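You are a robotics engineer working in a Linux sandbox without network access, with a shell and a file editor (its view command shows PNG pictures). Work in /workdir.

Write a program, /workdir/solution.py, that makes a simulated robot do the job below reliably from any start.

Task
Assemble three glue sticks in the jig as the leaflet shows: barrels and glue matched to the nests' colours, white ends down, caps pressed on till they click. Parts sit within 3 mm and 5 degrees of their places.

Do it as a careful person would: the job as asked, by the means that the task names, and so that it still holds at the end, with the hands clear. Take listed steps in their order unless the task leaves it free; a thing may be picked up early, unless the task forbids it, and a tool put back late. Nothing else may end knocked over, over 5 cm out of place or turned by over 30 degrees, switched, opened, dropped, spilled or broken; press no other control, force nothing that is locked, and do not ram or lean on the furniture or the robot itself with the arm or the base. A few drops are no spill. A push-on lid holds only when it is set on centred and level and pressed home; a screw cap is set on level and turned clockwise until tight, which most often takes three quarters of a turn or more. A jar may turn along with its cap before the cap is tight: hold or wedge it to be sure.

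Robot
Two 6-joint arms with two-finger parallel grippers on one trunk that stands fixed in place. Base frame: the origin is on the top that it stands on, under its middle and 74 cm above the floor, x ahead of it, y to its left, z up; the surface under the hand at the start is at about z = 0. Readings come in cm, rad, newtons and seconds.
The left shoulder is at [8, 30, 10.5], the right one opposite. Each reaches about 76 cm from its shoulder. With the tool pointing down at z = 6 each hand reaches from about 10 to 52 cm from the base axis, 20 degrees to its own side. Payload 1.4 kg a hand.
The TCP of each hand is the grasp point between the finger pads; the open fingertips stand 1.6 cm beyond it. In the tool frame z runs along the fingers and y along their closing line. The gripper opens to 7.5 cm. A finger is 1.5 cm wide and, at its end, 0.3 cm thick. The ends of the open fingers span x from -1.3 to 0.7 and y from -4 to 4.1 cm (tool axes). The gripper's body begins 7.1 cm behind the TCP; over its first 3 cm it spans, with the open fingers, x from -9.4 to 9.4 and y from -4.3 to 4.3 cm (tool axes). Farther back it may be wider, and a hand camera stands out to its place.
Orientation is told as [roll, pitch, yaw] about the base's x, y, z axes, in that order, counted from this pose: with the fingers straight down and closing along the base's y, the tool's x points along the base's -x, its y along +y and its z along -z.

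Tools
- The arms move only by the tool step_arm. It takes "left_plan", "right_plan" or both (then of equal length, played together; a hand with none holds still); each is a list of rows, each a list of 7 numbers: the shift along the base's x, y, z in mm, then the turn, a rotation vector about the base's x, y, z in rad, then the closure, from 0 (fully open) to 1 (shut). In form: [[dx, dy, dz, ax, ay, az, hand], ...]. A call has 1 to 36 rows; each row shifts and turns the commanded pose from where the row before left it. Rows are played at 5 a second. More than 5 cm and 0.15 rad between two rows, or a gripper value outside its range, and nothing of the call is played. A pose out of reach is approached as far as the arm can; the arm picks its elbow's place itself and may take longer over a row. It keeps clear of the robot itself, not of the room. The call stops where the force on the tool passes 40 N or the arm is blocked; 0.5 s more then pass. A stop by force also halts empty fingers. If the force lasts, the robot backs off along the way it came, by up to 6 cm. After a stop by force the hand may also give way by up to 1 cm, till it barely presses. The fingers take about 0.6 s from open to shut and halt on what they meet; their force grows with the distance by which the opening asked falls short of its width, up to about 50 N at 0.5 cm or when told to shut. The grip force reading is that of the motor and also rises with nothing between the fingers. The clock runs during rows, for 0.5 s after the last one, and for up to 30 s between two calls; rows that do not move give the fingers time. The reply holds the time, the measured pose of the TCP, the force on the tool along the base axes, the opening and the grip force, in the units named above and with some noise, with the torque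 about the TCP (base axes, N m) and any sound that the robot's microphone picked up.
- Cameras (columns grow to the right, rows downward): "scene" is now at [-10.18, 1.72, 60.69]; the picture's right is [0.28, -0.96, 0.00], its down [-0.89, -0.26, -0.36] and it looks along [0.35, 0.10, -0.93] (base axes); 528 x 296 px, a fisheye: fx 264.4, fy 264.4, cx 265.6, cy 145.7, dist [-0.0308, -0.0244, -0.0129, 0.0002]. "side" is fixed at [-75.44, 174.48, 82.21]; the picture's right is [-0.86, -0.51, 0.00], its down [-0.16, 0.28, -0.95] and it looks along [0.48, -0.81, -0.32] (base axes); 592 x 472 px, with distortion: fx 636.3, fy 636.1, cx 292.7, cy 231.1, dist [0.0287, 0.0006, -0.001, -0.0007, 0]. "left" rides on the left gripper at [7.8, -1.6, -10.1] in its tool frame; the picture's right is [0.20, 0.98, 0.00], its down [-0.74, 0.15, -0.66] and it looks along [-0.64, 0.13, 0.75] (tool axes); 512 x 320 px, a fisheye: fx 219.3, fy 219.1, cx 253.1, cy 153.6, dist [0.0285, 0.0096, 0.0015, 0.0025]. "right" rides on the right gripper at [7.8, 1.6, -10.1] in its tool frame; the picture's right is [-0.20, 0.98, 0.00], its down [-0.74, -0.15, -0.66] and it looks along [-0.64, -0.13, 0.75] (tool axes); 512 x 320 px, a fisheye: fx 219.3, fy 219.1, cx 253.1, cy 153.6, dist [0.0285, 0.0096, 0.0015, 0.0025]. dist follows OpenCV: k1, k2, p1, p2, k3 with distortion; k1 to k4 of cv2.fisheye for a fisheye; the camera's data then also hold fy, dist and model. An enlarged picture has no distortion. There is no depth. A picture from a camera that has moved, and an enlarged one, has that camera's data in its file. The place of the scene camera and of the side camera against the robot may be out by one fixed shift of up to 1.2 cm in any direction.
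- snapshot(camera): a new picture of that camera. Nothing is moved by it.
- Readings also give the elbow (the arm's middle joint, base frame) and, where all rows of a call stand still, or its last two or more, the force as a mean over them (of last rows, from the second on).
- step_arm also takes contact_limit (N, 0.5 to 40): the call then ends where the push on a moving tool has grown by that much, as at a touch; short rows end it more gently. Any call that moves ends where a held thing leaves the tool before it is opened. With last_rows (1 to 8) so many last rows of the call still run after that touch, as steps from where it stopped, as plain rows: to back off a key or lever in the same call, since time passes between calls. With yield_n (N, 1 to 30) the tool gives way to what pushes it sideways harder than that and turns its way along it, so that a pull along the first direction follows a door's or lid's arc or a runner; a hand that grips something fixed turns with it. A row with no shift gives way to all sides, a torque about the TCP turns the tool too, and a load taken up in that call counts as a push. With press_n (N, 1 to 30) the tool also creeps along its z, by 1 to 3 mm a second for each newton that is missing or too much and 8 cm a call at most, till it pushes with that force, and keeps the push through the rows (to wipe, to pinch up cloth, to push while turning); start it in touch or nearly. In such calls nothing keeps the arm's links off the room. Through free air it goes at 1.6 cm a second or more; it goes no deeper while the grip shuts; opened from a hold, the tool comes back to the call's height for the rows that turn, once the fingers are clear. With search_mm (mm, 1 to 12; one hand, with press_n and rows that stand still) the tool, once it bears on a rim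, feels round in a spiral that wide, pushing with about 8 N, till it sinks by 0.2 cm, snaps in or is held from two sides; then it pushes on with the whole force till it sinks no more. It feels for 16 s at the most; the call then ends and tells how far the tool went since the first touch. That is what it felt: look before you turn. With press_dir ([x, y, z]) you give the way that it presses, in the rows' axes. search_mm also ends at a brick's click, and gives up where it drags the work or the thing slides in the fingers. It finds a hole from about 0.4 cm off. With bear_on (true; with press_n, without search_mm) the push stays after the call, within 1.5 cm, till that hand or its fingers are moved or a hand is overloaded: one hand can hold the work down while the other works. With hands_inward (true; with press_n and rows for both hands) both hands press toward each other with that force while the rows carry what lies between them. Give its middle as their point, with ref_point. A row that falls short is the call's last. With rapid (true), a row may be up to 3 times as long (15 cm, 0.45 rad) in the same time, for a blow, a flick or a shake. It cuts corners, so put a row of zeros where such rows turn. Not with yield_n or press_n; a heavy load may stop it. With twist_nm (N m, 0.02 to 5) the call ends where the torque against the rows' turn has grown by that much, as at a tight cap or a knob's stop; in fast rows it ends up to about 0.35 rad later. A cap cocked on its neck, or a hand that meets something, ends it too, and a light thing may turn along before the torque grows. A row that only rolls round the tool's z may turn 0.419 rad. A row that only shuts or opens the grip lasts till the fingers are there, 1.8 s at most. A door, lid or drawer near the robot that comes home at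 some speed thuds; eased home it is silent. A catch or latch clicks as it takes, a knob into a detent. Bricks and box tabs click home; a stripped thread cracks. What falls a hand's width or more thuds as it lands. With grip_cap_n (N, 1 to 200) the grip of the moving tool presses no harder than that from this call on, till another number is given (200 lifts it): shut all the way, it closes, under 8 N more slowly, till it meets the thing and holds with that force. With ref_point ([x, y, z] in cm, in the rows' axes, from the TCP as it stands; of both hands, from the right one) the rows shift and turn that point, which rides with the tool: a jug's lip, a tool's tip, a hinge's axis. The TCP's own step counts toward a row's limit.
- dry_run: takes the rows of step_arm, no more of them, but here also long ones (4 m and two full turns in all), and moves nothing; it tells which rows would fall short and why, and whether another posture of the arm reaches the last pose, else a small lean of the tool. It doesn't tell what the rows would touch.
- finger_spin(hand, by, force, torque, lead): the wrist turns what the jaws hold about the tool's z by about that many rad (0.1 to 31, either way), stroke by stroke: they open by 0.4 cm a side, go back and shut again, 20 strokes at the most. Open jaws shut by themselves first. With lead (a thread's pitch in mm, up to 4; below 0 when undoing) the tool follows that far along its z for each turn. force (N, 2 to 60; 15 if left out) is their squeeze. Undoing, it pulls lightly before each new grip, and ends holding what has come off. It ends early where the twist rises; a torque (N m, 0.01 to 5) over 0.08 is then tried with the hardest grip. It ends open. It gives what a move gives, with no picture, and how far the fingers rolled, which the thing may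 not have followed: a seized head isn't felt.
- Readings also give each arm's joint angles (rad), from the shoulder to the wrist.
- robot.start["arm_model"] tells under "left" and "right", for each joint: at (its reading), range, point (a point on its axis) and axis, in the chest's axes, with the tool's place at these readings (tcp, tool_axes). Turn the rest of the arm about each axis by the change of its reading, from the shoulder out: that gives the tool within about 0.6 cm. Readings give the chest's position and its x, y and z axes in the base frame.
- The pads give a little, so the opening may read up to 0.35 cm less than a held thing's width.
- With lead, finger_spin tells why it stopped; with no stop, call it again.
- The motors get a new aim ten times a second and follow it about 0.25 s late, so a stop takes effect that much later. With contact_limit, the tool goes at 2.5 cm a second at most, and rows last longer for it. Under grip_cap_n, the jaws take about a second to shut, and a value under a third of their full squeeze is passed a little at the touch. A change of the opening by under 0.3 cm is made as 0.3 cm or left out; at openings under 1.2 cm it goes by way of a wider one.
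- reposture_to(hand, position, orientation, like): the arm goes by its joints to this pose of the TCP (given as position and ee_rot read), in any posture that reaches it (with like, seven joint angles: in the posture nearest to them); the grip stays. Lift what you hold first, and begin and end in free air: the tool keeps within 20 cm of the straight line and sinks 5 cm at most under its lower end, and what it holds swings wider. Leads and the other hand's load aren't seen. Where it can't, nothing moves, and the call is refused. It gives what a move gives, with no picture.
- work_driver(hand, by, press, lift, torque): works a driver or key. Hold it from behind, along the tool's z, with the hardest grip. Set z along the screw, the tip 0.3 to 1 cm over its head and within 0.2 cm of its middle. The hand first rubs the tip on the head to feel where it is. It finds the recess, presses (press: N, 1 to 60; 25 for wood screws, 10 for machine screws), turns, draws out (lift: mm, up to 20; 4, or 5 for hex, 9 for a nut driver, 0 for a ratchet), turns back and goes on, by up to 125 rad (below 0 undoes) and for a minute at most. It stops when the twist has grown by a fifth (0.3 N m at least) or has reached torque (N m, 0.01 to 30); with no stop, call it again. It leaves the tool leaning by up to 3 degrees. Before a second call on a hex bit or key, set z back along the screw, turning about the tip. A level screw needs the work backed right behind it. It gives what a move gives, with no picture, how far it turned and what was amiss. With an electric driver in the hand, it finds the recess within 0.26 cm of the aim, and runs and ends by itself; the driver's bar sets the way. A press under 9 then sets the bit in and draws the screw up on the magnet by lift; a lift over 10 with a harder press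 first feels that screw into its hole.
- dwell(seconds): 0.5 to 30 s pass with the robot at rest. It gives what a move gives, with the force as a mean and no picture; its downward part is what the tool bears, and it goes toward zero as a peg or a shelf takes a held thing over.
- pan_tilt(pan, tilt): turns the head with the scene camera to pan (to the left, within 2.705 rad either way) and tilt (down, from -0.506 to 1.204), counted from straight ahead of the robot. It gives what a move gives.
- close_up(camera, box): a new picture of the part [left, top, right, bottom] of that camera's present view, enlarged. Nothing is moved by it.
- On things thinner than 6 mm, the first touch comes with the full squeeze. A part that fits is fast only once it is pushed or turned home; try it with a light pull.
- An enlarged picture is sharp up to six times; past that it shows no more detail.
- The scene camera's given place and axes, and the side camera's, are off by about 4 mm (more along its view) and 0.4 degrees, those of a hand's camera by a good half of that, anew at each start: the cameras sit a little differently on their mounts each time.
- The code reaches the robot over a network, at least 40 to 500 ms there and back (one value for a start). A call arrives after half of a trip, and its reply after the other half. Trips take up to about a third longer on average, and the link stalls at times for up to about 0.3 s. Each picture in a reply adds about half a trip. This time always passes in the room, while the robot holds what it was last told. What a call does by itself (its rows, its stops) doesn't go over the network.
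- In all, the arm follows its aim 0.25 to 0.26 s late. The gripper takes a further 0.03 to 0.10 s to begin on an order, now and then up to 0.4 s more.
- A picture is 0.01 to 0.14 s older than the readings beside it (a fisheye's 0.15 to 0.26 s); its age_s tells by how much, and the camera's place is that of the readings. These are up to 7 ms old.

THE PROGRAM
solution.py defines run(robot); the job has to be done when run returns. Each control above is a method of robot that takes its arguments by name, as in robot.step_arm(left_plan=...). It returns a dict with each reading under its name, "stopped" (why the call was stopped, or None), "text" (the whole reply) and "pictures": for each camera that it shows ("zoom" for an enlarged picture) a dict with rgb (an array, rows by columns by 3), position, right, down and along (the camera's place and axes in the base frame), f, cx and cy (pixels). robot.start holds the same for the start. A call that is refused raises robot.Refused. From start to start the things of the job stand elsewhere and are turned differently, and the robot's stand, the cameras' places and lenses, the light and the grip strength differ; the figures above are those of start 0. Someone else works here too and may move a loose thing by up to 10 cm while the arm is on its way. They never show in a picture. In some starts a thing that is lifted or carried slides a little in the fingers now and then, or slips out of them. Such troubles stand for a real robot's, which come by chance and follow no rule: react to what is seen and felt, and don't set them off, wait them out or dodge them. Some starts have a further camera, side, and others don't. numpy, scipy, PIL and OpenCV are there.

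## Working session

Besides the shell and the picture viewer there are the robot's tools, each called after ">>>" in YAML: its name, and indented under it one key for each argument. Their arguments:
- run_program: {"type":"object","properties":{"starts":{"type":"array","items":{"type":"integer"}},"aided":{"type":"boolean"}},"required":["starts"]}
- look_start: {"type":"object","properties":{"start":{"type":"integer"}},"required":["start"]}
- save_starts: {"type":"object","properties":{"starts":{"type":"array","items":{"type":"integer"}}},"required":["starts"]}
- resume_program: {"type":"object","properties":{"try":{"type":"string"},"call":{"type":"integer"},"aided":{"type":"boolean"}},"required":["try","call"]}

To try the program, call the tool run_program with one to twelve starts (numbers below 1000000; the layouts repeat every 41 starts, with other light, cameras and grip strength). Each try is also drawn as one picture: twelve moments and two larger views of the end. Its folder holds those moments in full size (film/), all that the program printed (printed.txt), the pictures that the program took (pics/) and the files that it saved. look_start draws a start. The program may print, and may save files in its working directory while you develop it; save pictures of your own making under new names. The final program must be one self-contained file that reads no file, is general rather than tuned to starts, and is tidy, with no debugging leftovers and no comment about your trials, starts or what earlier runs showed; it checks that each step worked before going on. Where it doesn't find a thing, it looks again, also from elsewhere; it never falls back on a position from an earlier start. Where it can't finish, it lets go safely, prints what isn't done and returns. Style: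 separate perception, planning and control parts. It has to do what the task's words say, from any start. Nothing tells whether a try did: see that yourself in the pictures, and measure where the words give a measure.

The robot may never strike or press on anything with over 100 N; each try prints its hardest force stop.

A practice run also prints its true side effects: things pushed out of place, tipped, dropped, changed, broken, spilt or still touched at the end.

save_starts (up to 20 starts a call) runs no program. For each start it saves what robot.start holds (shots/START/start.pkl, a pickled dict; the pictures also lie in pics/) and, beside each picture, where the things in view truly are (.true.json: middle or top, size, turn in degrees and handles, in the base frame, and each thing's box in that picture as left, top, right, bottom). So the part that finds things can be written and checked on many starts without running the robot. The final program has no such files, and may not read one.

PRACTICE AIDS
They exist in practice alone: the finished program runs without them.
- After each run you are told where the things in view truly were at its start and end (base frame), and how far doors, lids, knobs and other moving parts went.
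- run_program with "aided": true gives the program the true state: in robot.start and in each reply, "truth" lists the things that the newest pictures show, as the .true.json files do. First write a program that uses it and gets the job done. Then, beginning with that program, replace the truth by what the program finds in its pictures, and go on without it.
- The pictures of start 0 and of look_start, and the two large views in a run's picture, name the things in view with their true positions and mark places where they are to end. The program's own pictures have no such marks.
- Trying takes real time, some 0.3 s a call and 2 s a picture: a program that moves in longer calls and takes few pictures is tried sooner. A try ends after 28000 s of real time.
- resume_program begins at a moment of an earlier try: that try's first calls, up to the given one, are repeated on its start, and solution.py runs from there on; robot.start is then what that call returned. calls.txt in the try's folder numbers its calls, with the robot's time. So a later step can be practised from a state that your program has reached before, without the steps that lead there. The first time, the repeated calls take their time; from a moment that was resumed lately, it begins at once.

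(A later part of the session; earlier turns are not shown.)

```bash
cd /workdir && cat dev/p3_plan.py
```

```text
# ======================================================================================
# Planning
# ======================================================================================

FULL_OPENING = 7.5
LIFT = 5.0                # height from which a grasp is approached and to which a hand withdraws
JOINT_MARGIN = 0.1


def signed_angle(axis, start, end):
    """The turn about an axis that takes one vector as near as possible to another."""
    along = np.sum(start * axis, -1) * np.sum(end * axis, -1)
    return np.arctan2(np.cross(start, end) @ axis, np.sum(start * end, -1) - along)


def spun(axis, angles, vectors):
    return (turn(np.multiply.outer(angles, axis)) @ vectors[..., None])[..., 0]


class Chain:
    """Kinematics of an arm with a base joint, three parallel pitch joints, a yaw and a roll joint."""
    STIFFNESS = np.array([8000, 8000, 8000, 1000, 1000, 1000])    # N cm per rad
    LEAST_BEND = 0.15    # of the elbow: once straight, it may come back on the wrong side

    def __init__(self, start, side):
        model, chest = start["arm_model"][side], np.array(start["chest position"])
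        self.used = [i for i, (low, high) in enumerate(model["range"]) if high > low]
        self.home, self.limits, self.axes = (np.array(model[key], float)[self.used] for key in ("at", "range", "axis"))
        self.axes = unit(self.axes)
        self.points = np.array(model["point"])[self.used] + chest
        self.home_tool = make_pose(model["tcp"] + chest, nearest_rotation(np.transpose(model["tool_axes"])))
        self.wrist = self.points[4] + self.axes[4] * (self.axes[4] @ (self.points[5] - self.points[4]))
        self.straight = self.home[2] - signed_angle(self.axes[1], *np.diff(self.points[1:4], axis=0))

    def links(self, joints):
        """For each joint the motion, from the start posture, of the link that follows it."""
        motions, total = [], np.eye(4)
        for i, (axis, point) in enumerate(zip(self.axes, self.points)):
            rotation = turn(np.multiply.outer(joints[..., i] - self.home[i], axis))
            total = total @ make_pose(point - rotation @ point, rotation)
            motions.append(total)
        return motions

    def tool(self, joints):
        return self.links(joints)[-1] @ self.home_tool

    def joints_for(self, poses):
        """Closed-form inverse kinematics; a pose beyond reach gives a stretched elbow."""
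        base, pitch, _, _, yaw, roll = self.axes
        foot, shoulder, elbow, hinge = self.points[:4]
        move = poses @ inverse(self.home_tool)
        wrist = carry(move, [self.wrist])[..., 0, :] - foot
        d_base = signed_angle(base, self.wrist - foot, wrist)
        pointing, sideways = (spun(base, -d_base, move[..., :3, :3] @ axis) for axis in (roll, yaw))
        d_pitch = signed_angle(pitch, roll, pointing)
        d_yaw = signed_angle(yaw, roll, spun(pitch, -d_pitch, pointing))
        d_roll = signed_angle(roll, yaw, spun(yaw, -d_yaw, spun(pitch, -d_pitch, sideways)))
        span = foot + spun(base, -d_base, wrist) + spun(pitch, d_pitch, hinge - self.wrist) - shoulder
        upper, fore = elbow - shoulder, hinge - elbow
        cosine = (norm(span) ** 2 - upper @ upper - fore @ fore) / (2 * norm(upper) * norm(fore))
        d_elbow = self.straight + np.arccos(np.clip(cosine, -1, 1)) - self.home[2]
        d_shoulder = signed_angle(pitch, upper + spun(pitch, d_elbow, fore), span)
        joints = self.home + np.stack([d_base, d_shoulder, d_elbow, d_pitch - d_shoulder - d_elbow, d_yaw, d_roll], -1)
        middle = self.limits.mean(1)
        return middle + (joints - middle + np.pi) % (2 * np.pi) - np.pi

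    def margin(self, joints):
        """Distance from the joint limits and from the stretched elbow."""
        limits = np.minimum(joints - self.limits[:, 0], self.limits[:, 1] - joints).min(-1)
        return np.minimum(limits, joints[..., 2] - self.straight - self.LEAST_BEND)

    def bent(self, joints, least):
        """The posture with the elbow bent by at least so much, and the hand drawn straight back for it."""
        more = np.maximum(self.straight + least - joints[..., 2:3], 0)
        return joints + more * [0, -0.5, 1, -0.5, 0, 0]

    def within_reach(self, poses):
        """The poses, drawn back towards the shoulder where they would straighten the elbow."""
        joints = self.joints_for(poses)
        too_far = joints[..., 2, None] < self.straight + self.LEAST_BEND
        places = np.where(too_far, origin(self.tool(self.bent(joints, self.LEAST_BEND))), origin(poses))
        return make_pose(places, poses[..., :3, :3])


class Calibration:
    """Where a hand and its camera truly are, learned from the camera's sightings of the jig."""
    SIGMAS = np.array([0.035] * 6 + [0.012] * 6           # joint offsets and their slopes
                      + [0.7, 0.7, 0.2] + [0.003] * 3     # place of the arm
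                      + [0.17] * 3 + [0.005] * 3)         # seat of the camera
    FLOOR = np.diag([0.05] * 3 + [0.002] * 3) ** 2        # what the model does not explain

    def __init__(self, chain):
        self.chain, self.sightings = chain, []
        self.values, self.covariance = np.zeros(len(self.SIGMAS)), np.diag(self.SIGMAS ** 2)

    def _terms(self, values, joints):
        offsets = values[:6] + values[6:12] * (joints - self.chain.home)
        return offsets, motion(values[12:18], self.chain.points[0]), motion(values[18:], np.zeros(3))

    def correction(self, joints, values=None):
        """The motion from the hand's pose as read to its true pose."""
        offsets, place, _ = self._terms(self.values if values is None else values, joints)
        return place @ self.chain.tool(joints + offsets) @ inverse(self.chain.tool(joints))

    def camera(self, joints, as_read, values=None):
        values = self.values if values is None else values
        return self.correction(joints, values) @ as_read @ self._terms(values, joints)[2]

    def links(self, joints):
        offsets, place, _ = self._terms(self.values, joints)
        return [place @ link for link in self.chain.links(joints + offsets)]

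    def joints_for(self, poses):
        """The joint readings at which the hand truly has these poses."""
        joints = self.chain.joints_for(inverse(motion(self.values[12:18], self.chain.points[0])) @ poses)
        return joints - self._terms(self.values, joints - self.values[:6])[0]

    def lead_for(self, joints, point, force):
        """How far each joint's aim has to lead for the soft arm to exert a force at a point."""
        torques = [np.sum(np.cross(point - carry(link, [at])[..., 0, :], force) * (link[..., :3, :3] @ axis), -1)
                   for link, at, axis in zip(self.links(joints), self.chain.points, self.chain.axes)]
        return np.stack(torques, -1) / self.chain.STIFFNESS

    def add(self, joints, as_read, seen, covariance):
        weight = np.linalg.cholesky(np.linalg.inv(covariance + self.FLOOR)).T
        self.sightings.append((joints, as_read, seen, weight))
        joints, as_read, seen, weights = map(np.array, zip(*self.sightings))

        def residuals(sigmas):
            miss = twist_between(self.camera(joints, as_read, sigmas * self.SIGMAS), seen)
            return np.concatenate([(weights @ miss[..., None]).ravel(), sigmas])

        fit = least_squares(residuals, self.values / self.SIGMAS, loss="soft_l1", f_scale=2.5, max_nfev=8)
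        self.values = fit.x * self.SIGMAS
        self.covariance = np.linalg.inv(fit.jac.T @ fit.jac) * np.outer(self.SIGMAS, self.SIGMAS)


class Body:
    """An arm's shape: balls for keeping clear of things, solids for what it hides and obstructs."""
    # Balls of one finger as (x, distance from its inner face, z, radius) in the tool frame.
    FINGER = np.array([(0.3, 0.15, 1.3, 0.35), (-0.3, 0.15, 1.1, 0.35), (0.3, 0.4, 0.0, 0.5), (-1.3, 0.4, -0.1, 0.5),
                       (0.1, 0.7, -1.5, 0.8), (-2.2, 0.7, -1.5, 0.8), (-0.2, 1.2, -3.3, 1.3), (-3.6, 1.2, -3.5, 1.3),
                       (-0.7, 1.9, -5.5, 2.2), (-4.3, 1.9, -5.7, 2.2), (-7.9, 1.9, -6.2, 2.2)])
    HAND = np.array([(x, y, -7.6, 2.0) for x in (-8.2, -4.4, -0.4) for y in (-4.2, 0, 4.2)]
                    + [(-4.4, 0, -10, 3.8), (-4.4, 0, -13.5, 3.8), (-8, 0, -10, 2.5)])
    FINGER_CORNERS = np.array([(0.85, 0, 1.65), (0.85, 0.35, 1.65), (-0.4, 0, 1.65), (-0.4, 0.35, 1.65),
                               (0.9, 0, -6), (0.9, 3.4, -5.5), (0.9, 3.4, -6.5), (-8.5, 0, -6), (-8.5, 3.4, -6)])

    def __init__(self, calibration, camera_in_tool):
        self.calibration, self.camera_in_tool, chain = calibration, camera_in_tool, calibration.chain
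        foot, shoulder, elbow, hinge, yaw_point, _ = chain.points
        housing = camera_in_tool[:3, 3] - 1.5 * axis_of(camera_in_tool)
        stalk = np.linspace((0, 0, -12.7), housing, 5)[:-1]
        self.hand = np.vstack([self.HAND, np.c_[stalk, np.full(4, 1.3)], [*housing, 2.2]])
        motor = chain.wrist + 1.65 * (yaw_point - chain.wrist)
        self.limbs = [(1, shoulder, elbow, 5.0), (2, elbow, hinge, 5.5), (3, chain.wrist, motor, 5.0)]
        self.pedestal = Solid.rod(foot * [1, 1, 0], shoulder * UP + foot * [1, 1, 0] + 3 * UP, 6.0)
        self.mount = Solid.box(make_pose(foot * [1, 1, 0]), (-3.7, 3.7), (-10.1, 10.1), (0, 2.0))

    def fingers(self, tool, opening):
        return [Solid(carry(tool, (self.FINGER_CORNERS + opening / 2 * EY) * [1, side, 1])) for side in (-1, 1)]

    def solids(self, joints, opening):
        links = self.calibration.links(joints)
        tool = links[-1] @ self.calibration.chain.home_tool
        limbs = [Solid.rod(*carry(links[link], [start - 3 * unit(end - start), end + 3 * unit(end - start)]), radius)
                 for link, start, end, radius in self.limbs]
        return [*limbs, Solid.box(tool, (-9.5, 1), (-6.5, 6.5), (-9, -6)), *self.fingers(tool, opening),
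                Solid.rod(*carry(tool, [(-4.4, 0, -8), (-4.4, 0, -17)]), 3.3),
                Solid.rod(*carry(tool, self.hand[[-5, -1], :3]), 1.4)]

    def clearance(self, joints, obstacles, openings, load=(), headroom=None):
        """The least distance of the arm from the bench, the obstacles and itself.

        `load` are held balls; `headroom` is kept free under them and under the fingers.
        """
        links = self.calibration.links(joints)
        finger = np.vstack([self.FINGER + [0, opening / 2, 0, 0] for opening in np.atleast_1d(openings)])
        balls = np.vstack([self.hand, finger, finger * [1, -1, 1, 1], np.reshape(load, (-1, 4))])
        centres, radii = [carry(links[-1] @ self.calibration.chain.home_tool, balls[:, :3])], [balls[:, 3]]
        for link, start, end, radius in self.limbs:
            centres.append(carry(links[link], np.linspace(start, end, int(norm(end - start) / 6) + 2)[link == 1:]))
            radii.append(np.full(centres[-1].shape[-2], radius))
        shoulder, elbow = np.moveaxis(carry(links[1], self.limbs[0][1:3]), -2, 0)[..., None, :]
        outer, outer_radii = np.concatenate([centres[0], centres[3]], -2), np.concatenate([radii[0], radii[3]])
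        share = np.clip(np.sum((outer - shoulder) * unit(elbow - shoulder), -1) / norm(elbow - shoulder), 0, 1)
        own = np.minimum(norm(outer - shoulder - share[..., None] * (elbow - shoulder)) - self.limbs[0][3],
                         np.minimum(self.pedestal.distance(outer), self.mount.distance(outer))) - outer_radii
        if headroom is not None:
            centres.append(centres[0][..., len(self.hand):, :] - np.multiply.outer(headroom, UP)[..., None, :])
            radii.append(radii[0][len(self.hand):])
        centres, radii = np.concatenate(centres, -2), np.concatenate(radii)
        gaps = centres[..., 2] - radii
        for solid in obstacles:
            near = ((centres > solid.low - 9) & (centres < solid.high + 9)).all(-1)
            gaps[near] = np.minimum(gaps[near], solid.distance(centres[near]) - np.broadcast_to(radii, near.shape)[near])
        return np.minimum(gaps.min(-1), own.min(-1))


def tool_rotation(azimuth, tilt):
    """Fingers leaning from straight down towards an azimuth, closing level, camera underneath."""
    return (turn(np.multiply.outer(azimuth, UP)) @ turn(np.multiply.outer(tilt, -EY))) @ np.diag([-1.0, 1.0, -1.0])


def load_balls(shape, in_tool):
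    levels = np.linspace(0.6 * shape.radius, shape.length - 0.6 * shape.radius, int(shape.length / 1.5) + 1)
    return np.c_[carry(in_tool, np.outer(levels, UP)), np.full(len(levels), 1.1 * shape.radius)]


def plan_path(body, start, goal, obstacles, opening, load, wanted, headroom, random):
    """Joint waypoints from start to goal on a lazily checked roadmap, or None.

    The wanted clearance and headroom are asked for more and more as the hand gets aside of the two ends.
    """
    chain = body.calibration.chain

    def clearance(joints, headroom=None):
        wrist = carry(chain.links(joints)[-1], [chain.wrist])[..., 0, :] - chain.points[0]
        ahead = spun(chain.axes[0], joints[..., 0] - chain.home[0], unit((chain.wrist - chain.points[0]) * [1, 1, 0]))
        return np.minimum(body.clearance(joints, obstacles, opening, load, headroom), np.sum(wrist * ahead, -1) - 5)

    ends = np.array([start, goal])
    end_gaps, end_poses = clearance(ends), chain.tool(ends)

    def free(joints):
        ways = twist_between(end_poses, chain.tool(joints)[:, None])
        aside, turned = norm(ways[..., :2]), norm(ways[..., 3:])
        needed = np.minimum(wanted, (end_gaps - 0.25 + wanted * (0.08 * aside + turned)).min(1))
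        return clearance(joints, np.clip(0.7 * aside.min(1) - 0.5, 0, headroom)) >= needed

    lifted = [chain.joints_for(raised(end_poses, height) @ make_pose(rotation=turn(lean * EY)))
              for height in (4, 9, 15) for lean in (0, -0.3, -0.6)]
    along = start + random.uniform(-0.15, 1.15, (260, 1)).clip(0, 1) * (goal - start)
    nodes = np.vstack([*lifted, along + random.normal(0, 1, (260, 6)) * random.uniform(0.1, 0.6, (260, 1))])
    nodes = nodes[chain.margin(nodes) > JOINT_MARGIN]
    nodes = np.vstack([ends, nodes[free(nodes)][:70]])
    lengths = norm((nodes[:, None] - nodes) * [1.5, 1.5, 1.2, 0.8, 0.8, 0.5]) + 0.15
    checked = set()
    for _ in range(400):
        previous = dijkstra(lengths, directed=False, indices=1, return_predecessors=True)[1]
        if previous[0] < 0:
            return None
        route = [0]
        while route[-1] != 1:
            route.append(previous[route[-1]])
        for a, b in zip(route, route[1:]):
            if (a, b) not in checked:
                if not free(np.linspace(nodes[a], nodes[b], int(lengths[a, b] / 0.035) + 2)).all():
                    lengths[a, b] = lengths[b, a] = 0
                    break
                checked.add((a, b))
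        else:
            return nodes[route[1:]]
    return None


@dataclass(frozen=True)
class Handling:
    """How a kind of part is gripped and put in."""
    heights: tuple        # grasp points along the axis, the best first
    tilt: float           # best angle between the fingers and the part's axis
    opening: float        # of the fingers around it
    force: float          # of the grip, N
    mouth: float          # height of the rim that it goes into or over
    gaps: tuple           # heights above that rim at which it is lined up
    depth: float          # how far the hand takes it in
    rise: float           # how far the hand comes straight down, and goes up again


HANDLING = {
    "barrel": Handling((5.2, 4.2, 6.2, 3.4), 0.9, 5.0, 25, JigModel.RIM, (1.6, 0.5), 1.5, 5.0),
    "core": Handling((5.9, 7.2, 4.4, 2.6), 0.55, 4.6, 18, JigModel.FLOOR + 10.4, (1.6, 0.5), 3.0, 5.5),
    "cap": Handling((2.3, 1.7, 0.8), 0.3, 5.4, 32, JigModel.FLOOR + 10.4, (2.4, 0.5), 1.55, 4.5),
}
TILTS = np.radians(np.arange(-175, 181, 5))
SPINS = make_pose(rotation=turn(np.outer(np.radians(np.arange(0, 360, 10)), UP)))


@dataclass
class Transfer:
    """One way to take a part for putting it somewhere; the poses are the hand's."""
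    side: str
    cost: float
    above: np.ndarray
    grasp: np.ndarray
    opening: float
    stage: np.ndarray = None    # where the part is set down if it needs a new grip on its way
    tip: float = 0.0            # how far it is tipped then


def posture_cost(body, poses, obstacles, openings):
    """Cost of hand poses: small with room to spare, high with hardly any, infinite with none."""
    joints = body.calibration.joints_for(poses)
    margin, cost = body.calibration.chain.margin(joints), np.full(poses.shape[:-2], np.inf)
    usable = margin > 0.03
    if usable.any():
        gap, margin = body.clearance(joints[usable], obstacles, openings), margin[usable]
        tight = (gap < 0.1) | (margin < JOINT_MARGIN)
        cost[usable] = np.where(gap > -0.15, 2 * ramp(gap, 1.6, 0) ** 2 + 2 * ramp(margin, 0.4, 0) ** 2 + 8 * tight, np.inf)
    return cost


def can_press(body, joints, point, forces):
    """For each force and each posture, whether the arm can aim far enough to press down so hard at a point."""
    chain = body.calibration.chain
    aims = joints + np.multiply.outer(forces, body.calibration.lead_for(joints, point, -UP))
    lead = twist_between(chain.tool(joints), chain.tool(aims))
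    return ((norm(lead[..., :3]) < 11.8) & (norm(lead[..., 3:]) < 0.43) & (chain.margin(aims) > 0)
            & (body.clearance(aims, [], 2 * SHAPES["cap"].radius) > -1.2))


def stance_options(body, poses, obstacles, part, opening, in_jig):
    """Cost of each hand pose at a part, and the pose from which the hand comes down to it."""
    handling, slant = HANDLING[part.kind], np.abs(poses[..., 2, 1])
    tried = (slant < 0.3) & (angle_between(axis_of(poses), -UP) < (1.9 if in_jig else 1.25))
    cost, above = np.full(slant.shape, np.inf), poses.copy()
    cost[tried] = posture_cost(body, poses[tried], obstacles, (opening, 2 * part.shape.radius))
    usable = np.isfinite(cost)
    if usable.any():
        over_top = np.maximum(LIFT, part.solid.high[2] + 3.0 - poses[usable][:, 2, 3])
        rise, leans = (handling.rise, [0.0]) if in_jig else (over_top, [0.0, -0.17, -0.34])    # a lean eases the wrist
        ways = [[raised(poses[usable], share * rise) @ make_pose(rotation=turn(share * lean * EY)) for share in (0.5, 1)]
                for lean in leans]
        costs = np.array([0.4 * sum(posture_cost(body, stop, obstacles, opening) for stop in way) + abs(lean)
                          for lean, way in zip(leans, ways)])
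        cost[usable] += costs.min(0)
        if in_jig and part.kind == "cap":
            joints = body.calibration.joints_for(poses[usable])
            cost[usable] += 0.5 * (~can_press(body, joints, part.centre, np.arange(20, 41, 4))).sum(0)
        above[usable] = np.array([way[1] for way in ways])[costs.argmin(0), np.arange(usable.sum())]
    outward = unit((origin(poses) - body.calibration.chain.points[0]) * [1, 1, 0])
    return cost + 6 * slant + (1.5 if in_jig else 0.2) * np.sum(poses[..., :3, 1] * outward, -1) ** 2, above


def spins_of(pose):
    """A round part's pose, turned about its axis in steps."""
    return axial_pose(origin(pose), axis_of(pose)) @ SPINS


def grips(kind):
    """Hand poses (height, tilt) in a part's frame; a flat grip is shallow, to spare the fingertips."""
    points = np.array(HANDLING[kind].heights)[:, None, None] * UP - np.outer(np.sin(TILTS) ** 3, EX) * 0.7
    return make_pose(points, tool_rotation(np.zeros_like(TILTS), TILTS))


def similarity(poses, other):
    """1 for poses that equal another, falling to 0 a few centimetres or tenths of a radian away."""
    twist = twist_between(other, poses)
    return np.exp(-(norm(twist[..., :3]) / 3) ** 2 - (norm(twist[..., 3:]) / 0.3) ** 2)


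class GripTable:
    """For each arm and each grip of a part, the best way for the hand to stand and what it costs.

    Snug grips are for tight places: the fingers open only a little, and one of them may roll a lying part aside.
    Hand poses like the `failed` ones cost more.
    """

    def __init__(self, bodies, part, obstacles, in_jig=False, snug=False, failed=()):
        self.bodies, self.part, self.obstacles = bodies, part, obstacles
        handling, rows = HANDLING[part.kind], []
        self.opening = 2 * part.shape.radius + 0.9 if snug else handling.opening
        asides = np.array([0, -0.85, 0.85] if snug and not part.upright else [0])
        poses = spins_of(part.pose) @ grips(part.kind)[:, :, None]
        poses = np.concatenate([poses @ make_pose(aside * EY) for aside in asides], 2)
        extra = 2 * snug + 2 * np.abs(asides).repeat(len(SPINS)) + sum(1.5 * similarity(poses, pose) for pose in failed)
        for side, body in bodies.items():
            cost, above = stance_options(body, poses, obstacles[side], part, self.opening, in_jig)
            cost += extra
            best = (*np.indices(cost.shape[:2]), cost.argmin(-1))
            rows.append((cost[best], poses[best], above[best]))
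        self.cost, self.poses, self.above = map(np.array, zip(*rows))
        self.cost += 0.2 * np.arange(len(handling.heights))[:, None] + in_jig * 1.5 * np.abs(TILTS - handling.tilt)

    def cheapest(self, further_cost=0.0):
        total = self.cost + further_cost
        best = np.unravel_index(total.argmin(), total.shape)
        return Transfer(list(self.bodies)[best[0]], total[best], self.above[best], self.poses[best], self.opening)

    def transfer_to(self, target):
        """The cheapest transfer from this pose of the part to another."""
        return self.cheapest(target.cost)

    def end_view(self):
        """The approach on which a hand's camera gets a good look at one end of the part."""
        eyes = origin(self.above @ np.array([body.camera_in_tool for body in self.bodies.values()])[:, None, None])
        return self.cheapest(30 * ramp(np.abs(unit(eyes - self.part.centre) @ axis_of(self.part.pose)), 0.7, 0.3))


def staging_poses(part, spots, bases):
    """Poses in which a part may rest on the bench between two grips, at a few well spread spots."""
    chosen, shape = [], part.shape
    for spot in sorted(spots, key=lambda spot: min(abs(norm((spot - base)[:2]) - 24) for base in bases)):
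        if len(chosen) < 8 and all(norm(spot - other) > 7 for other in chosen):
            chosen.append(spot)
    for spot in chosen:
        yield make_pose(spot)
        for axis in heading(np.arange(8) * np.pi / 4):
            yield axial_pose(spot + shape.radius * UP - shape.length / 2 * axis, axis)


def plan_relay(source, target, spots):
    """The best way to set a part down for a new grip, as the cost of both legs and the first leg.

    A cap may be let go a little tipped, which helps to turn it over.
    """
    bodies, part, obstacles, best = source.bodies, source.part, source.obstacles, (np.inf, None)
    for pose in staging_poses(part, spots, [body.calibration.chain.points[0] for body in bodies.values()]):
        resting = part.moved_to(pose)
        stage = GripTable(bodies, resting, obstacles)
        onward = stage.transfer_to(target).cost
        for tip in (0, 0.25, -0.25) if part.kind == "cap" and not resting.upright else (0,):
            further = onward + 4 * abs(tip)
            if further < best[0]:
                first = source.transfer_to(GripTable(bodies, resting.tipped(tip), obstacles) if tip else stage)
                if first.cost + further < best[0]:
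                    best = first.cost + further, replace(first, stage=pose, tip=tip)
    return best


def plan_transfer(sources, target, spots):
    """The best of some grip tables for reaching a target, and its transfer: straight there, or to a new grip."""
    source = min(sources, key=lambda table: table.transfer_to(target).cost)
    transfer = source.transfer_to(target)
    if transfer.cost > 4.5:
        easiest = min(sources, key=lambda table: table.cost.min())
        cost, first = plan_relay(easiest, target, spots)
        if cost + 1.5 < transfer.cost:
            return easiest, first
    return source, transfer


def plan_views(body, jig, obstacles, count=3):
    """Postures, unlike each other, in which the hand camera sees the jig from its long side."""
    places = grid((-20, 1, 4), (-24, 25, 4), (17, 26, 4))
    rotations = tool_rotation(*grid((-1.2, 1.3, 0.3), (0.15, 1.0, 0.2)).T)
    poses = make_pose(carry(jig, places)[:, None], rotations).reshape(-1, 4, 4)
    sight = carry(inverse(poses @ body.camera_in_tool), [origin(jig)])[:, 0]
    along_jig = np.abs(unit(origin(poses @ body.camera_in_tool) - origin(jig)) @ jig[:3, 1])
    framed = (angle_between(sight, np.array([0, -0.27, 1])) < 0.22) & (norm(sight) < 36) & (along_jig < 0.62)
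    joints, along_jig = body.calibration.joints_for(poses[framed]), along_jig[framed]
    usable = (body.calibration.chain.margin(joints) > 0.2) & (body.clearance(joints, obstacles, FULL_OPENING) > 4)
    joints, merit, views = joints[usable], -along_jig[usable], []
    while len(views) < min(count, len(joints)):
        views.append(joints[merit.argmax()])
        merit = norm(joints[:, None] - views).min(1) - 0.7 * along_jig[usable]
    return views
```

```bash
cd /workdir && cat dev/p4_ctrl.py; sed -n 1,250p dev/p5_task.py
```

```text
# ======================================================================================
# Control
# ======================================================================================

class Setback(Exception):
    """A step did not work; the bench has to be looked at anew."""


class Impasse(Setback):
    """There is no way to take a step as things lie."""


class Camera:
    """Takes whole pictures and close-ups; `correct` turns a camera pose as read into the true one."""

    def __init__(self, robot, name, correct):
        self.robot, self.name, self.correct = robot, name, correct
        picture = robot.start["pictures"][name]
        self.lens, self.gains = Lens(picture), white_gains(picture["rgb"])

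    def whole(self):
        return self._view(self.robot.snapshot(camera=self.name)["pictures"][self.name])

    def close_up(self, pose, points, margin):
        """An enlarged view of some points and what lies within `margin` of them, for the camera at `pose`."""
        local = carry(inverse(pose), points)
        pixels = self.lens.project(np.vstack([local + margin * way for way in (EX, -EX, EY, -EY)]))
        pixels = np.clip(pixels, 0, self.lens.size - 1)
        side = np.clip(np.ptp(pixels, axis=0).max(), 86, self.lens.size.min() - 1)
        corner = np.clip((pixels.min(0) + pixels.max(0) - side) / 2, 0, self.lens.size - 1 - side)
        box = [int(value) for value in (*corner, *(corner + side))]
        return self._view(self.robot.close_up(camera=self.name, box=box)["pictures"]["zoom"])

    def _view(self, picture):
        return View(picture, self.correct(camera_pose(picture)), self.gains)


class Head:
    """The scene camera; its error of place is found from the jig."""
    TILT = 0.95

    def __init__(self, robot):
        self.robot, self.pan, self.error = robot, None, np.eye(4)
        self.camera = Camera(robot, "scene", lambda as_read: self.error @ as_read)

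    def face(self, pan):
        if pan != self.pan:
            self.robot.pan_tilt(pan=pan, tilt=self.TILT)
            self.pan = pan


class Arm:
    """Moves one arm in true poses, as its calibration gives them."""
    ROW_SHIFT, ROW_TURN, MAX_ROWS = 3.6, 0.13, 36
    BLOCKED = 1.5                 # a hand that trails its aim by more than this is touching something
    TUCKED = (-0.3, 1.85, 1.2)    # shoulder, elbow and wrist
    REARED = (-0.62, 1.55, 0.4)
    AHEAD = (0.0, 1.3, 1.2)

    def __init__(self, robot, side):
        self.robot, self.side, self.reading, self.closure, self.snaps = robot, side, robot.start, 0.0, 0
        self.chain, self.aim = Chain(robot.start, side), self.as_read
        self.calibration, self.random = Calibration(self.chain), np.random.default_rng(0)
        self.body = Body(self.calibration, inverse(self.as_read) @ camera_pose(robot.start["pictures"][side]))
        self.camera = Camera(robot, side, lambda as_read: self.calibration.camera(self.joints, as_read))

    def read(self, name):
        return np.array(self.reading[f"{self.side}_{name}"], float)

    @property
    def joints(self):
        return self.read("joint angles")[self.chain.used]

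    @property
    def width(self):
        return float(self.read("grip_width"))

    @property
    def as_read(self):
        rotation = Rotation.from_euler("xyz", self.read("ee_rot")).as_matrix()
        return make_pose(self.read("position"), rotation @ np.diag([-1.0, 1.0, -1.0]))

    @property
    def pose(self):
        return self.calibration.correction(self.joints) @ self.as_read

    @property
    def camera_as_read(self):
        return self.as_read @ self.body.camera_in_tool

    def look(self, points, margin):
        return self.camera.close_up(self.camera.correct(self.camera_as_read), points, margin)

    def fingers(self):
        return self.body.fingers(self.pose, self.width + 0.1)

    def solids(self):
        return [self.body.pedestal, self.body.mount, *self.body.solids(self.joints, self.width)]

    def posture(self, pitches):
        """Joints with the arm in the plane straight ahead of its base."""
        swung = signed_angle(self.chain.axes[0], self.chain.wrist - self.chain.points[0], EX)
        return np.array([self.chain.home[0] + swung, *pitches, np.pi / 2, 0.0])

    def play(self, twists, rest=0, **options):
        """Plays rows of shifts and turns, then `rest` still rows; tells whether nothing stopped them."""
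        aims = [self.aim]
        for twist in [*twists, *np.zeros((rest, 6))]:
            aims.append(motion(twist, origin(aims[-1])) @ aims[-1])
        aims = self.chain.within_reach(np.array(aims[1:]))
        for chunk in np.array_split(aims, -(-len(aims) // self.MAX_ROWS)):
            steps = twist_between(np.array([self.aim, *chunk[:-1]]), chunk)
            rows = np.c_[10 * steps[:, :3], steps[:, 3:], np.full(len(steps), self.closure)].round(6)
            self.reading = self.robot.step_arm(**{f"{self.side}_plan": rows.tolist()}, **options)
            self.snaps += any(sound in str(self.reading.get("heard")) for sound in ("snap", "click"))
            fell_short = self.reading["stopped"] or "out of reach" in self.reading["text"]
            self.aim = self.as_read if fell_short else chunk[-1]
            if self.reading["stopped"]:
                return False
        return True

    def glide(self, twist, stride=1.5, **options):
        count = int(max(norm(twist[:3]) / stride, norm(twist[3:]) / 0.07)) + 1
        return self.play([twist / count] * count, **options)

    def follow(self, waypoints):
        """Moves through joint waypoints, easing in and out."""
        corners = np.vstack([self.joints, waypoints])
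        dense = np.vstack([np.linspace(a, b, 60) for a, b in zip(corners, corners[1:])])
        poses = self.chain.tool(dense)
        steps = twist_between(poses[:-1], poses[1:])
        effort = np.max([norm(steps[:, :3]) / self.ROW_SHIFT, norm(steps[:, 3:]) / self.ROW_TURN,
                         np.abs(np.diff(dense, axis=0)).max(1) / self.ROW_TURN], 0)
        progress = np.r_[0, np.cumsum(effort)]
        pace = np.r_[0.3, 0.65, np.ones(max(int(progress[-1]) - 1, 1)), 0.65, 0.3]
        marks = np.r_[0, np.cumsum(pace)] * progress[-1] / pace.sum()
        poses = self.chain.tool(np.transpose([np.interp(marks, progress, column) for column in dense.T]))
        if not self.play(twist_between(poses[:-1], poses[1:])):
            raise Setback(f"the {self.side} arm was stopped on its way: {self.reading['stopped']}")
        self.aim = self.as_read

    def bend_elbow(self):
        """Brings the elbow back to its usual side, which rows of hand poses cannot do."""
        like = self.read("joint angles")
        like[self.chain.used] = self.chain.bent(self.joints, 0.5)
        self.reading = self.robot.reposture_to(
            hand=self.side, position=origin(self.chain.tool(like[self.chain.used])).tolist(),
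            orientation=self.read("ee_rot").tolist(), like=like.tolist())
        self.aim = self.as_read

    def travel(self, goal, obstacles, load=()):
        """Moves to a posture on a way that keeps clear of the obstacles."""
        if self.joints[2] < self.chain.straight + 0.05:
            self.bend_elbow()
        for wanted, headroom in ((2.5, 4.0), (2.5, 0.0), (1.0, 0.0), (0.5, 0.0)):
            path = plan_path(self.body, self.joints, goal, obstacles, self.width, load, wanted, headroom, self.random)
            if path is not None:
                return self.follow(path)
        raise Setback(f"the {self.side} arm finds no free way")

    def miss(self, target):
        """The twist, in read poses, that is left to a true pose."""
        correction = self.calibration.correction(self.calibration.joints_for(target))
        return twist_between(self.as_read, inverse(correction) @ target)

    def move(self, target, stride=1.5, **options):
        """Moves in a straight line; tells whether nothing stopped it."""
        return self.glide(self.miss(target), stride, **options)

    @property
    def held_up(self):
        """How far the hand stays above its aim."""
        return self.as_read[2, 3] - self.aim[2, 3]

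    def lean(self, joints, point, forces):
        """Aims past a posture so that the hand exerts these forces, one a row, at a point."""
        aims = self.chain.tool(np.array([joints + self.calibration.lead_for(joints, point, force) for force in forces]))
        return self.glide(twist_between(self.aim, aims[0])) and (
            len(aims) == 1 or self.play(twist_between(aims[:-1], aims[1:])))

    def relax(self):
        """Brings the aim back to where the hand is, for as long as that eases a push."""
        before = np.inf
        while True:
            lag = twist_between(self.aim, self.as_read)
            strain = max(norm(lag[:3]) / 0.35, norm(lag[3:]) / 0.02)
            if not 1 < strain < 0.6 * before:
                return
            self.glide(lag, 1.0)
            before = strain

    def settle(self, target, point, tolerance, tries=8):
        """Works against the joints' friction until a point of the hand's frame is where the target has it."""
        for _ in range(tries):
            off = (carry(target, [point]) - carry(self.pose, [point]))[0]
            askew = norm(self.miss(target)[3:]) > 0.02
            if norm(off * [1, 1, 0.3]) < tolerance and not askew:
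                return
            if not self.move(target if askew else make_pose(off) @ self.pose):
                raise Setback(f"the {self.side} hand was stopped: {self.reading['stopped']}")
            if norm(origin(self.aim) - origin(self.as_read)) > self.BLOCKED:
                return self.relax()

    def open(self, width):
        self.closure = 1 - width / FULL_OPENING
        self.play([], rest=2)

    def shut(self, force):
        self.closure = 1.0
        self.play([], rest=5, grip_cap_n=force)


# ======================================================================================
# The job
# ======================================================================================

VIEWPOINTS = ((0.0, Arm.REARED), (-0.8, Arm.AHEAD), (0.8, Arm.AHEAD))    # pan of the head, posture of the arms


def robot_solids(*arms):
    return [Bench.POLE_FOOT, *itertools.chain(*(arm.solids() for arm in arms))]


class Lookout:
    """Keeps the knowledge of the bench up to date with the head camera."""

    def __init__(self, head, arms):
        self.head, self.arms, self.bench, self.staging = head, arms, None, []

    def find_jig(self):
        """Finds the jig, reads its labels, and corrects the camera's place and colours by it."""
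        camera, blinds = self.head.camera, robot_solids(*self.arms)
        whole = camera.whole()
        for rough in likely_jigs(whole, blinds)[:3]:
            view = camera.close_up(whole.pose, carry(rough, JigModel.plate_points()), 4)
            model = JigModel(read_labels(view, rough))
            seen = locate(view, model, Guess(rough, 0.7 * np.eye(3), [0.004 * EX, 0.004 * EY, 0.04 * UP]), blinds)
            if seen.sure and seen.support > 0.6:
                jig = level_frame(origin(seen.pose), seen.pose[:3, 0])
                self.bench = Bench(jig, model, [arm.chain.points[0] for arm in self.arms])
                camera.gains = white_gains(plate_colours(view, seen.pose))
                self.head.error = make_pose(origin(jig) - origin(seen.pose))
                return True
        return False

    def survey(self):
        """Finds the leaflet, the parts that are still loose, and free places for setting a part down."""
        bench, survey = self.bench, Survey(self.head.camera, self.bench, robot_solids(*self.arms))
        blinds = survey.robot_solids + bench.nest_solids
        if bench.leaflet is None or likeness(survey.whole, LeafletModel(), bench.leaflet, blinds) < 0.6:
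            places = grid((26, 58, 1.2), (-46, 46, 1.5), (-0.6, 0.65, 0.075))
            leaflet, score = find_fixture(survey.whole, LeafletModel(), places, blinds)
            bench.leaflet = leaflet if score > 0.5 else bench.leaflet
        survey.strike_off_gone()
        survey.find_missing()
        if self.head.pan == 0:
            self.staging = bench.free_spots(survey.whole, survey.blinds())

    def seen_in_seat(self, kind, colour):
        camera = self.head.camera
        view = camera.close_up(camera.whole().pose, [self.bench.nests[colour] + 7 * UP], 7)
        return self.bench.seen_in_seat(view, kind, colour, robot_solids(*self.arms))


class Hand:
    """What one arm does with a part."""
    GRIP_DOUBTS = (0.35, 0.06), (1.2, 0.25), (1.4, 0.6)    # how far a held part may have slid and turned

    def __init__(self, arm, other, bench):
        self.arm, self.other, self.bench = arm, other, bench
        self.part = self.in_tool = None
        self.shift = np.zeros(3)    # from where a stick is to where this hand's camera last had it

    def obstacles(self, *without):
        return self.bench.obstacles(*without) + self.other.solids()

    def travel(self, joints):
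        self.arm.travel(joints, self.obstacles(), load_balls(self.part.shape, self.in_tool) if self.part else ())

    def park(self, pitches):
        if np.abs(self.arm.posture(pitches) - self.arm.joints).max() > 0.1:
            self.travel(self.arm.posture(pitches))

    def calibrate(self):
        """Learns the arm's errors from a few views of the jig."""
        arm, jig, good = self.arm, self.bench.jig, 0
        for joints in plan_views(arm.body, jig, self.obstacles(), 6):
            self.travel(joints)
            doubt = 0.3 if good else 1.0
            view = arm.look(carry(jig, JigModel.plate_points()), 2 + 3 * doubt)
            guess = Guess(jig, 0.9 * doubt * np.eye(3), 0.045 * doubt * np.eye(3), view.eye)
            seen = locate(view, self.bench.jig_model, guess, arm.fingers() + [part.solid for part in self.bench.loose])
            if seen.sure and seen.support > 0.7:
                arm.calibration.add(arm.joints, arm.camera_as_read, jig @ inverse(seen.pose) @ view.pose, seen.covariance)
                arm.camera.gains = arm.camera.gains if good else white_gains(plate_colours(view, seen.pose))
                good += 1
            if good == 3:
                break
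        if not good:
            raise Setback(f"the {arm.side} hand's camera does not find the jig")

    def search(self, is_found):
        """Surveys the bench with this hand's camera, from one posture after another."""
        for joints in plan_views(self.arm.body, self.bench.jig, self.obstacles()):
            self.travel(joints)
            Survey(self.arm.camera, self.bench, robot_solids(self.arm, self.other)).find_missing()
            if is_found():
                return

    def sight(self, part, across):
        """Corrects the part's pose from close by; a part that is not there is struck off."""
        view = self.arm.look(carry(part.pose, [(0, 0, 0), (0, 0, part.shape.length)]), part.shape.radius + 2.5 * across)
        blinds, axis = self.arm.fingers() + self.bench.solids(part), axis_of(part.pose)
        seen = locate(view, part.model, part.guess(across, 0.3, 0.015, 0.1 * across), blinds)
        if not seen.sure or norm(part.moved_to(seen.pose).centre - part.centre) > 2.6:
            self.bench.remove(part)
            self.bench.not_found.append(part)
            raise Setback(f"the {part} is not where it was")
        part.pose = seen.pose
        part.read_ends(view, blinds)
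        if axis_of(part.pose) @ axis < 0:
            raise Setback(f"the {part} is the other way round")

    def approach(self, part, transfer):
        self.arm.open(transfer.opening)
        self.travel(self.arm.calibration.joints_for(transfer.above))
        self.sight(part, 0.9)

    def grip(self, part, transfer):
        """Goes to the part, finds it from close by and grips it; returns the pose that the hand came down from."""
        arm = self.arm
        above, grasp = inverse(part.pose) @ transfer.above, inverse(part.pose) @ transfer.grasp
        self.approach(part, transfer)
        arm.settle(part.pose @ above, np.zeros(3), 0.2, tries=3)
        self.sight(part, 0.3)
        self.bench.remove(part)
        if arm.move(raised(part.pose @ grasp, 1.2), contact_limit=12):
            arm.settle(part.pose @ grasp, np.zeros(3), 0.12, tries=4)
            arm.shut(HANDLING[part.kind].force)
            if self.fits(part):
                self.part, self.in_tool = part, make_pose(-inverse(grasp)[1, 3] * EY) @ inverse(grasp)
                return part.pose @ above
            arm.open(transfer.opening)
        arm.move(part.pose @ above)
        raise Setback(f"the fingers do not get hold of the {part}")

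    def take(self, part, transfer):
        self.arm.move(self.grip(part, transfer))
        self.measure_grip()
        if not -0.5 < inverse(self.in_tool)[2, 3] < part.shape.length + 0.5:
            self.put_down(part)
            raise Setback(f"the {part} has slid to the fingertips")

    def fits(self, part):
        return abs(self.arm.width + 0.15 - 2 * part.shape.radius) < 0.35

    def check_grip(self):
        if not self.fits(self.part):
            part, self.part = self.part, None
            raise Setback(f"the {part} has slipped out of the fingers")

    def held(self):
        return self.part.moved_to(self.arm.pose @ self.in_tool)

    def find_in_fingers(self, view):
        """The best sighting of the held part, looked for ever farther from where it was; None if there is none."""
        hand, expected, best = self.arm.pose, self.held().pose, None
        x, y, z = hand[:3, :3].T
        for slide, pivot in self.GRIP_DOUBTS:
            view = view or self.arm.look([origin(hand), origin(expected)], 3 + 3.5 * slide)
            turns = [pivot * y, 0.012 * np.cross(y, axis_of(expected))]
            guess = Guess(expected, [slide * x, 0.15 * y, slide * z], turns, origin(hand))
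            seen, view = locate(view, self.part.model, guess, self.arm.fingers() + self.bench.solids()), None
            if seen.sure and (best is None or seen.merit > best.merit + 0.05):
                best = seen
            if best and best.support > 0.6:
                break
        return best

    def measure_grip(self, view=None):
        """Finds how the part sits in the fingers; tells whether it has neither slid nor turned much."""
        self.check_grip()
        before = self.held().pose
        for _ in range(4):
            expected = self.held().pose
            seen, view = self.find_in_fingers(view), None
            if seen:
                self.in_tool, change = inverse(self.arm.pose) @ seen.pose, twist_between(before, seen.pose)
                if norm(seen.sigmas) < 2.5 and angle_between(axis_of(seen.pose), axis_of(expected)) < 0.08:
                    return norm(change[:3]) < 1.5 and norm(change[3:]) < 0.2
        raise Setback(f"the {self.part} is not seen in the fingers")

    def carry_to(self, pose, in_jig, *without):
        """Carries the part to above a pose, turned about its axis as suits the arm."""
        for _ in range(3):
            self.check_grip()
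            poses = spins_of(pose) @ inverse(self.in_tool)
            cost, above = stance_options(self.arm.body, poses, self.obstacles(*without), self.part.moved_to(pose),
                                         HANDLING[self.part.kind].opening, in_jig)
            if not np.isfinite(cost.min()):
                break
            self.travel(self.arm.calibration.joints_for(above[cost.argmin()]))
            if self.measure_grip():
                return
        raise Setback(f"the {self.part} cannot be brought there with this grip")

    def hand_pose_for(self, foot, axis=UP):
        """The hand pose, near the present one, that gives the held part this lower end and axis."""
        now = self.held().pose
        return make_pose(foot, swing(axis_of(now), axis) @ now[:3, :3]) @ inverse(self.in_tool)

    def find_mouth(self, view, colour, doubt):
        """Corrects `shift` by the nest or barrel that takes the held part; tells whether it was seen."""
        bench, kind = self.bench, self.part.kind
        blinds, pivot = self.arm.fingers() + [self.held().solid], self.mouth(colour)
        if kind == "barrel":
            pose, model = bench.jig, bench.jig_model
            blinds += [part.solid for part in [*bench.placed.values(), *bench.loose]]
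        else:
            pose = bench.placed["barrel", colour].pose
            model = RoundModel("barrel" if kind == "core" else "filled barrel", colour)
            blinds += bench.solids(*bench.stick(colour))
        guess = Guess(make_pose(self.shift) @ pose, doubt * np.eye(3), 0.01 * np.eye(3), pivot)
        seen = locate(view, model, guess, blinds)
        if seen.sure:
            self.shift = self.shift + carry(seen.pose @ inverse(guess.pose), [pivot])[0] - pivot
        return seen.sure

    def mouth(self, colour):
        """The middle of the rim that the held part goes into or over."""
        return self.bench.nests[colour] + HANDLING[self.part.kind].mouth * UP + self.shift

    def peek(self, colour):
        """Leans the hand over, so that its camera sees more of what is below; tells whether that shows the mouth."""
        arm, mouth = self.arm, self.mouth(colour)
        foot, level = mouth + HANDLING[self.part.kind].gaps[0] * UP, unit(axis_of(arm.pose) * [1, 1, 0])
        arm.move(self.hand_pose_for(foot, unit(UP + 0.35 * level)))
        found = self.find_mouth(arm.look([mouth, mouth - 4 * UP], 7), colour, 0.5)
        arm.move(self.hand_pose_for(foot))
        return found

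    def line_up(self, colour):
        """Brings the part's lower end over the mouth by eye, step by step; tells whether it is there."""
        arm, gaps, found = self.arm, HANDLING[self.part.kind].gaps, False
        for step, gap in enumerate((*gaps, gaps[-1], gaps[-1])):
            ends = carry(self.held().pose, [(0, 0, 0), (0, 0, self.part.shape.length)])
            view = arm.look([self.mouth(colour) - 2.5 * UP, *ends], 2.6)
            if not self.measure_grip(view):
                return False
            found |= self.find_mouth(view, colour, 0.1 if found else 0.35)
            if step and not found and not (found := self.peek(colour)):
                raise Setback(f"the place for the {self.part} is not seen")
            off = origin(self.held().pose) - self.mouth(colour)
            if found and norm(off[:2]) < 0.07 and off[2] < gaps[-1] + 0.3:
                break
            arm.settle(self.hand_pose_for(self.mouth(colour) + gap * UP), origin(self.in_tool), 0.04)
        return True

    def lower(self, foot, axis=UP):
        """Lowers the part until its end is at a point or it bears on something; tells how far it is short."""
        for step in range(12):
            height = (origin(self.held().pose) - foot)[2]
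```

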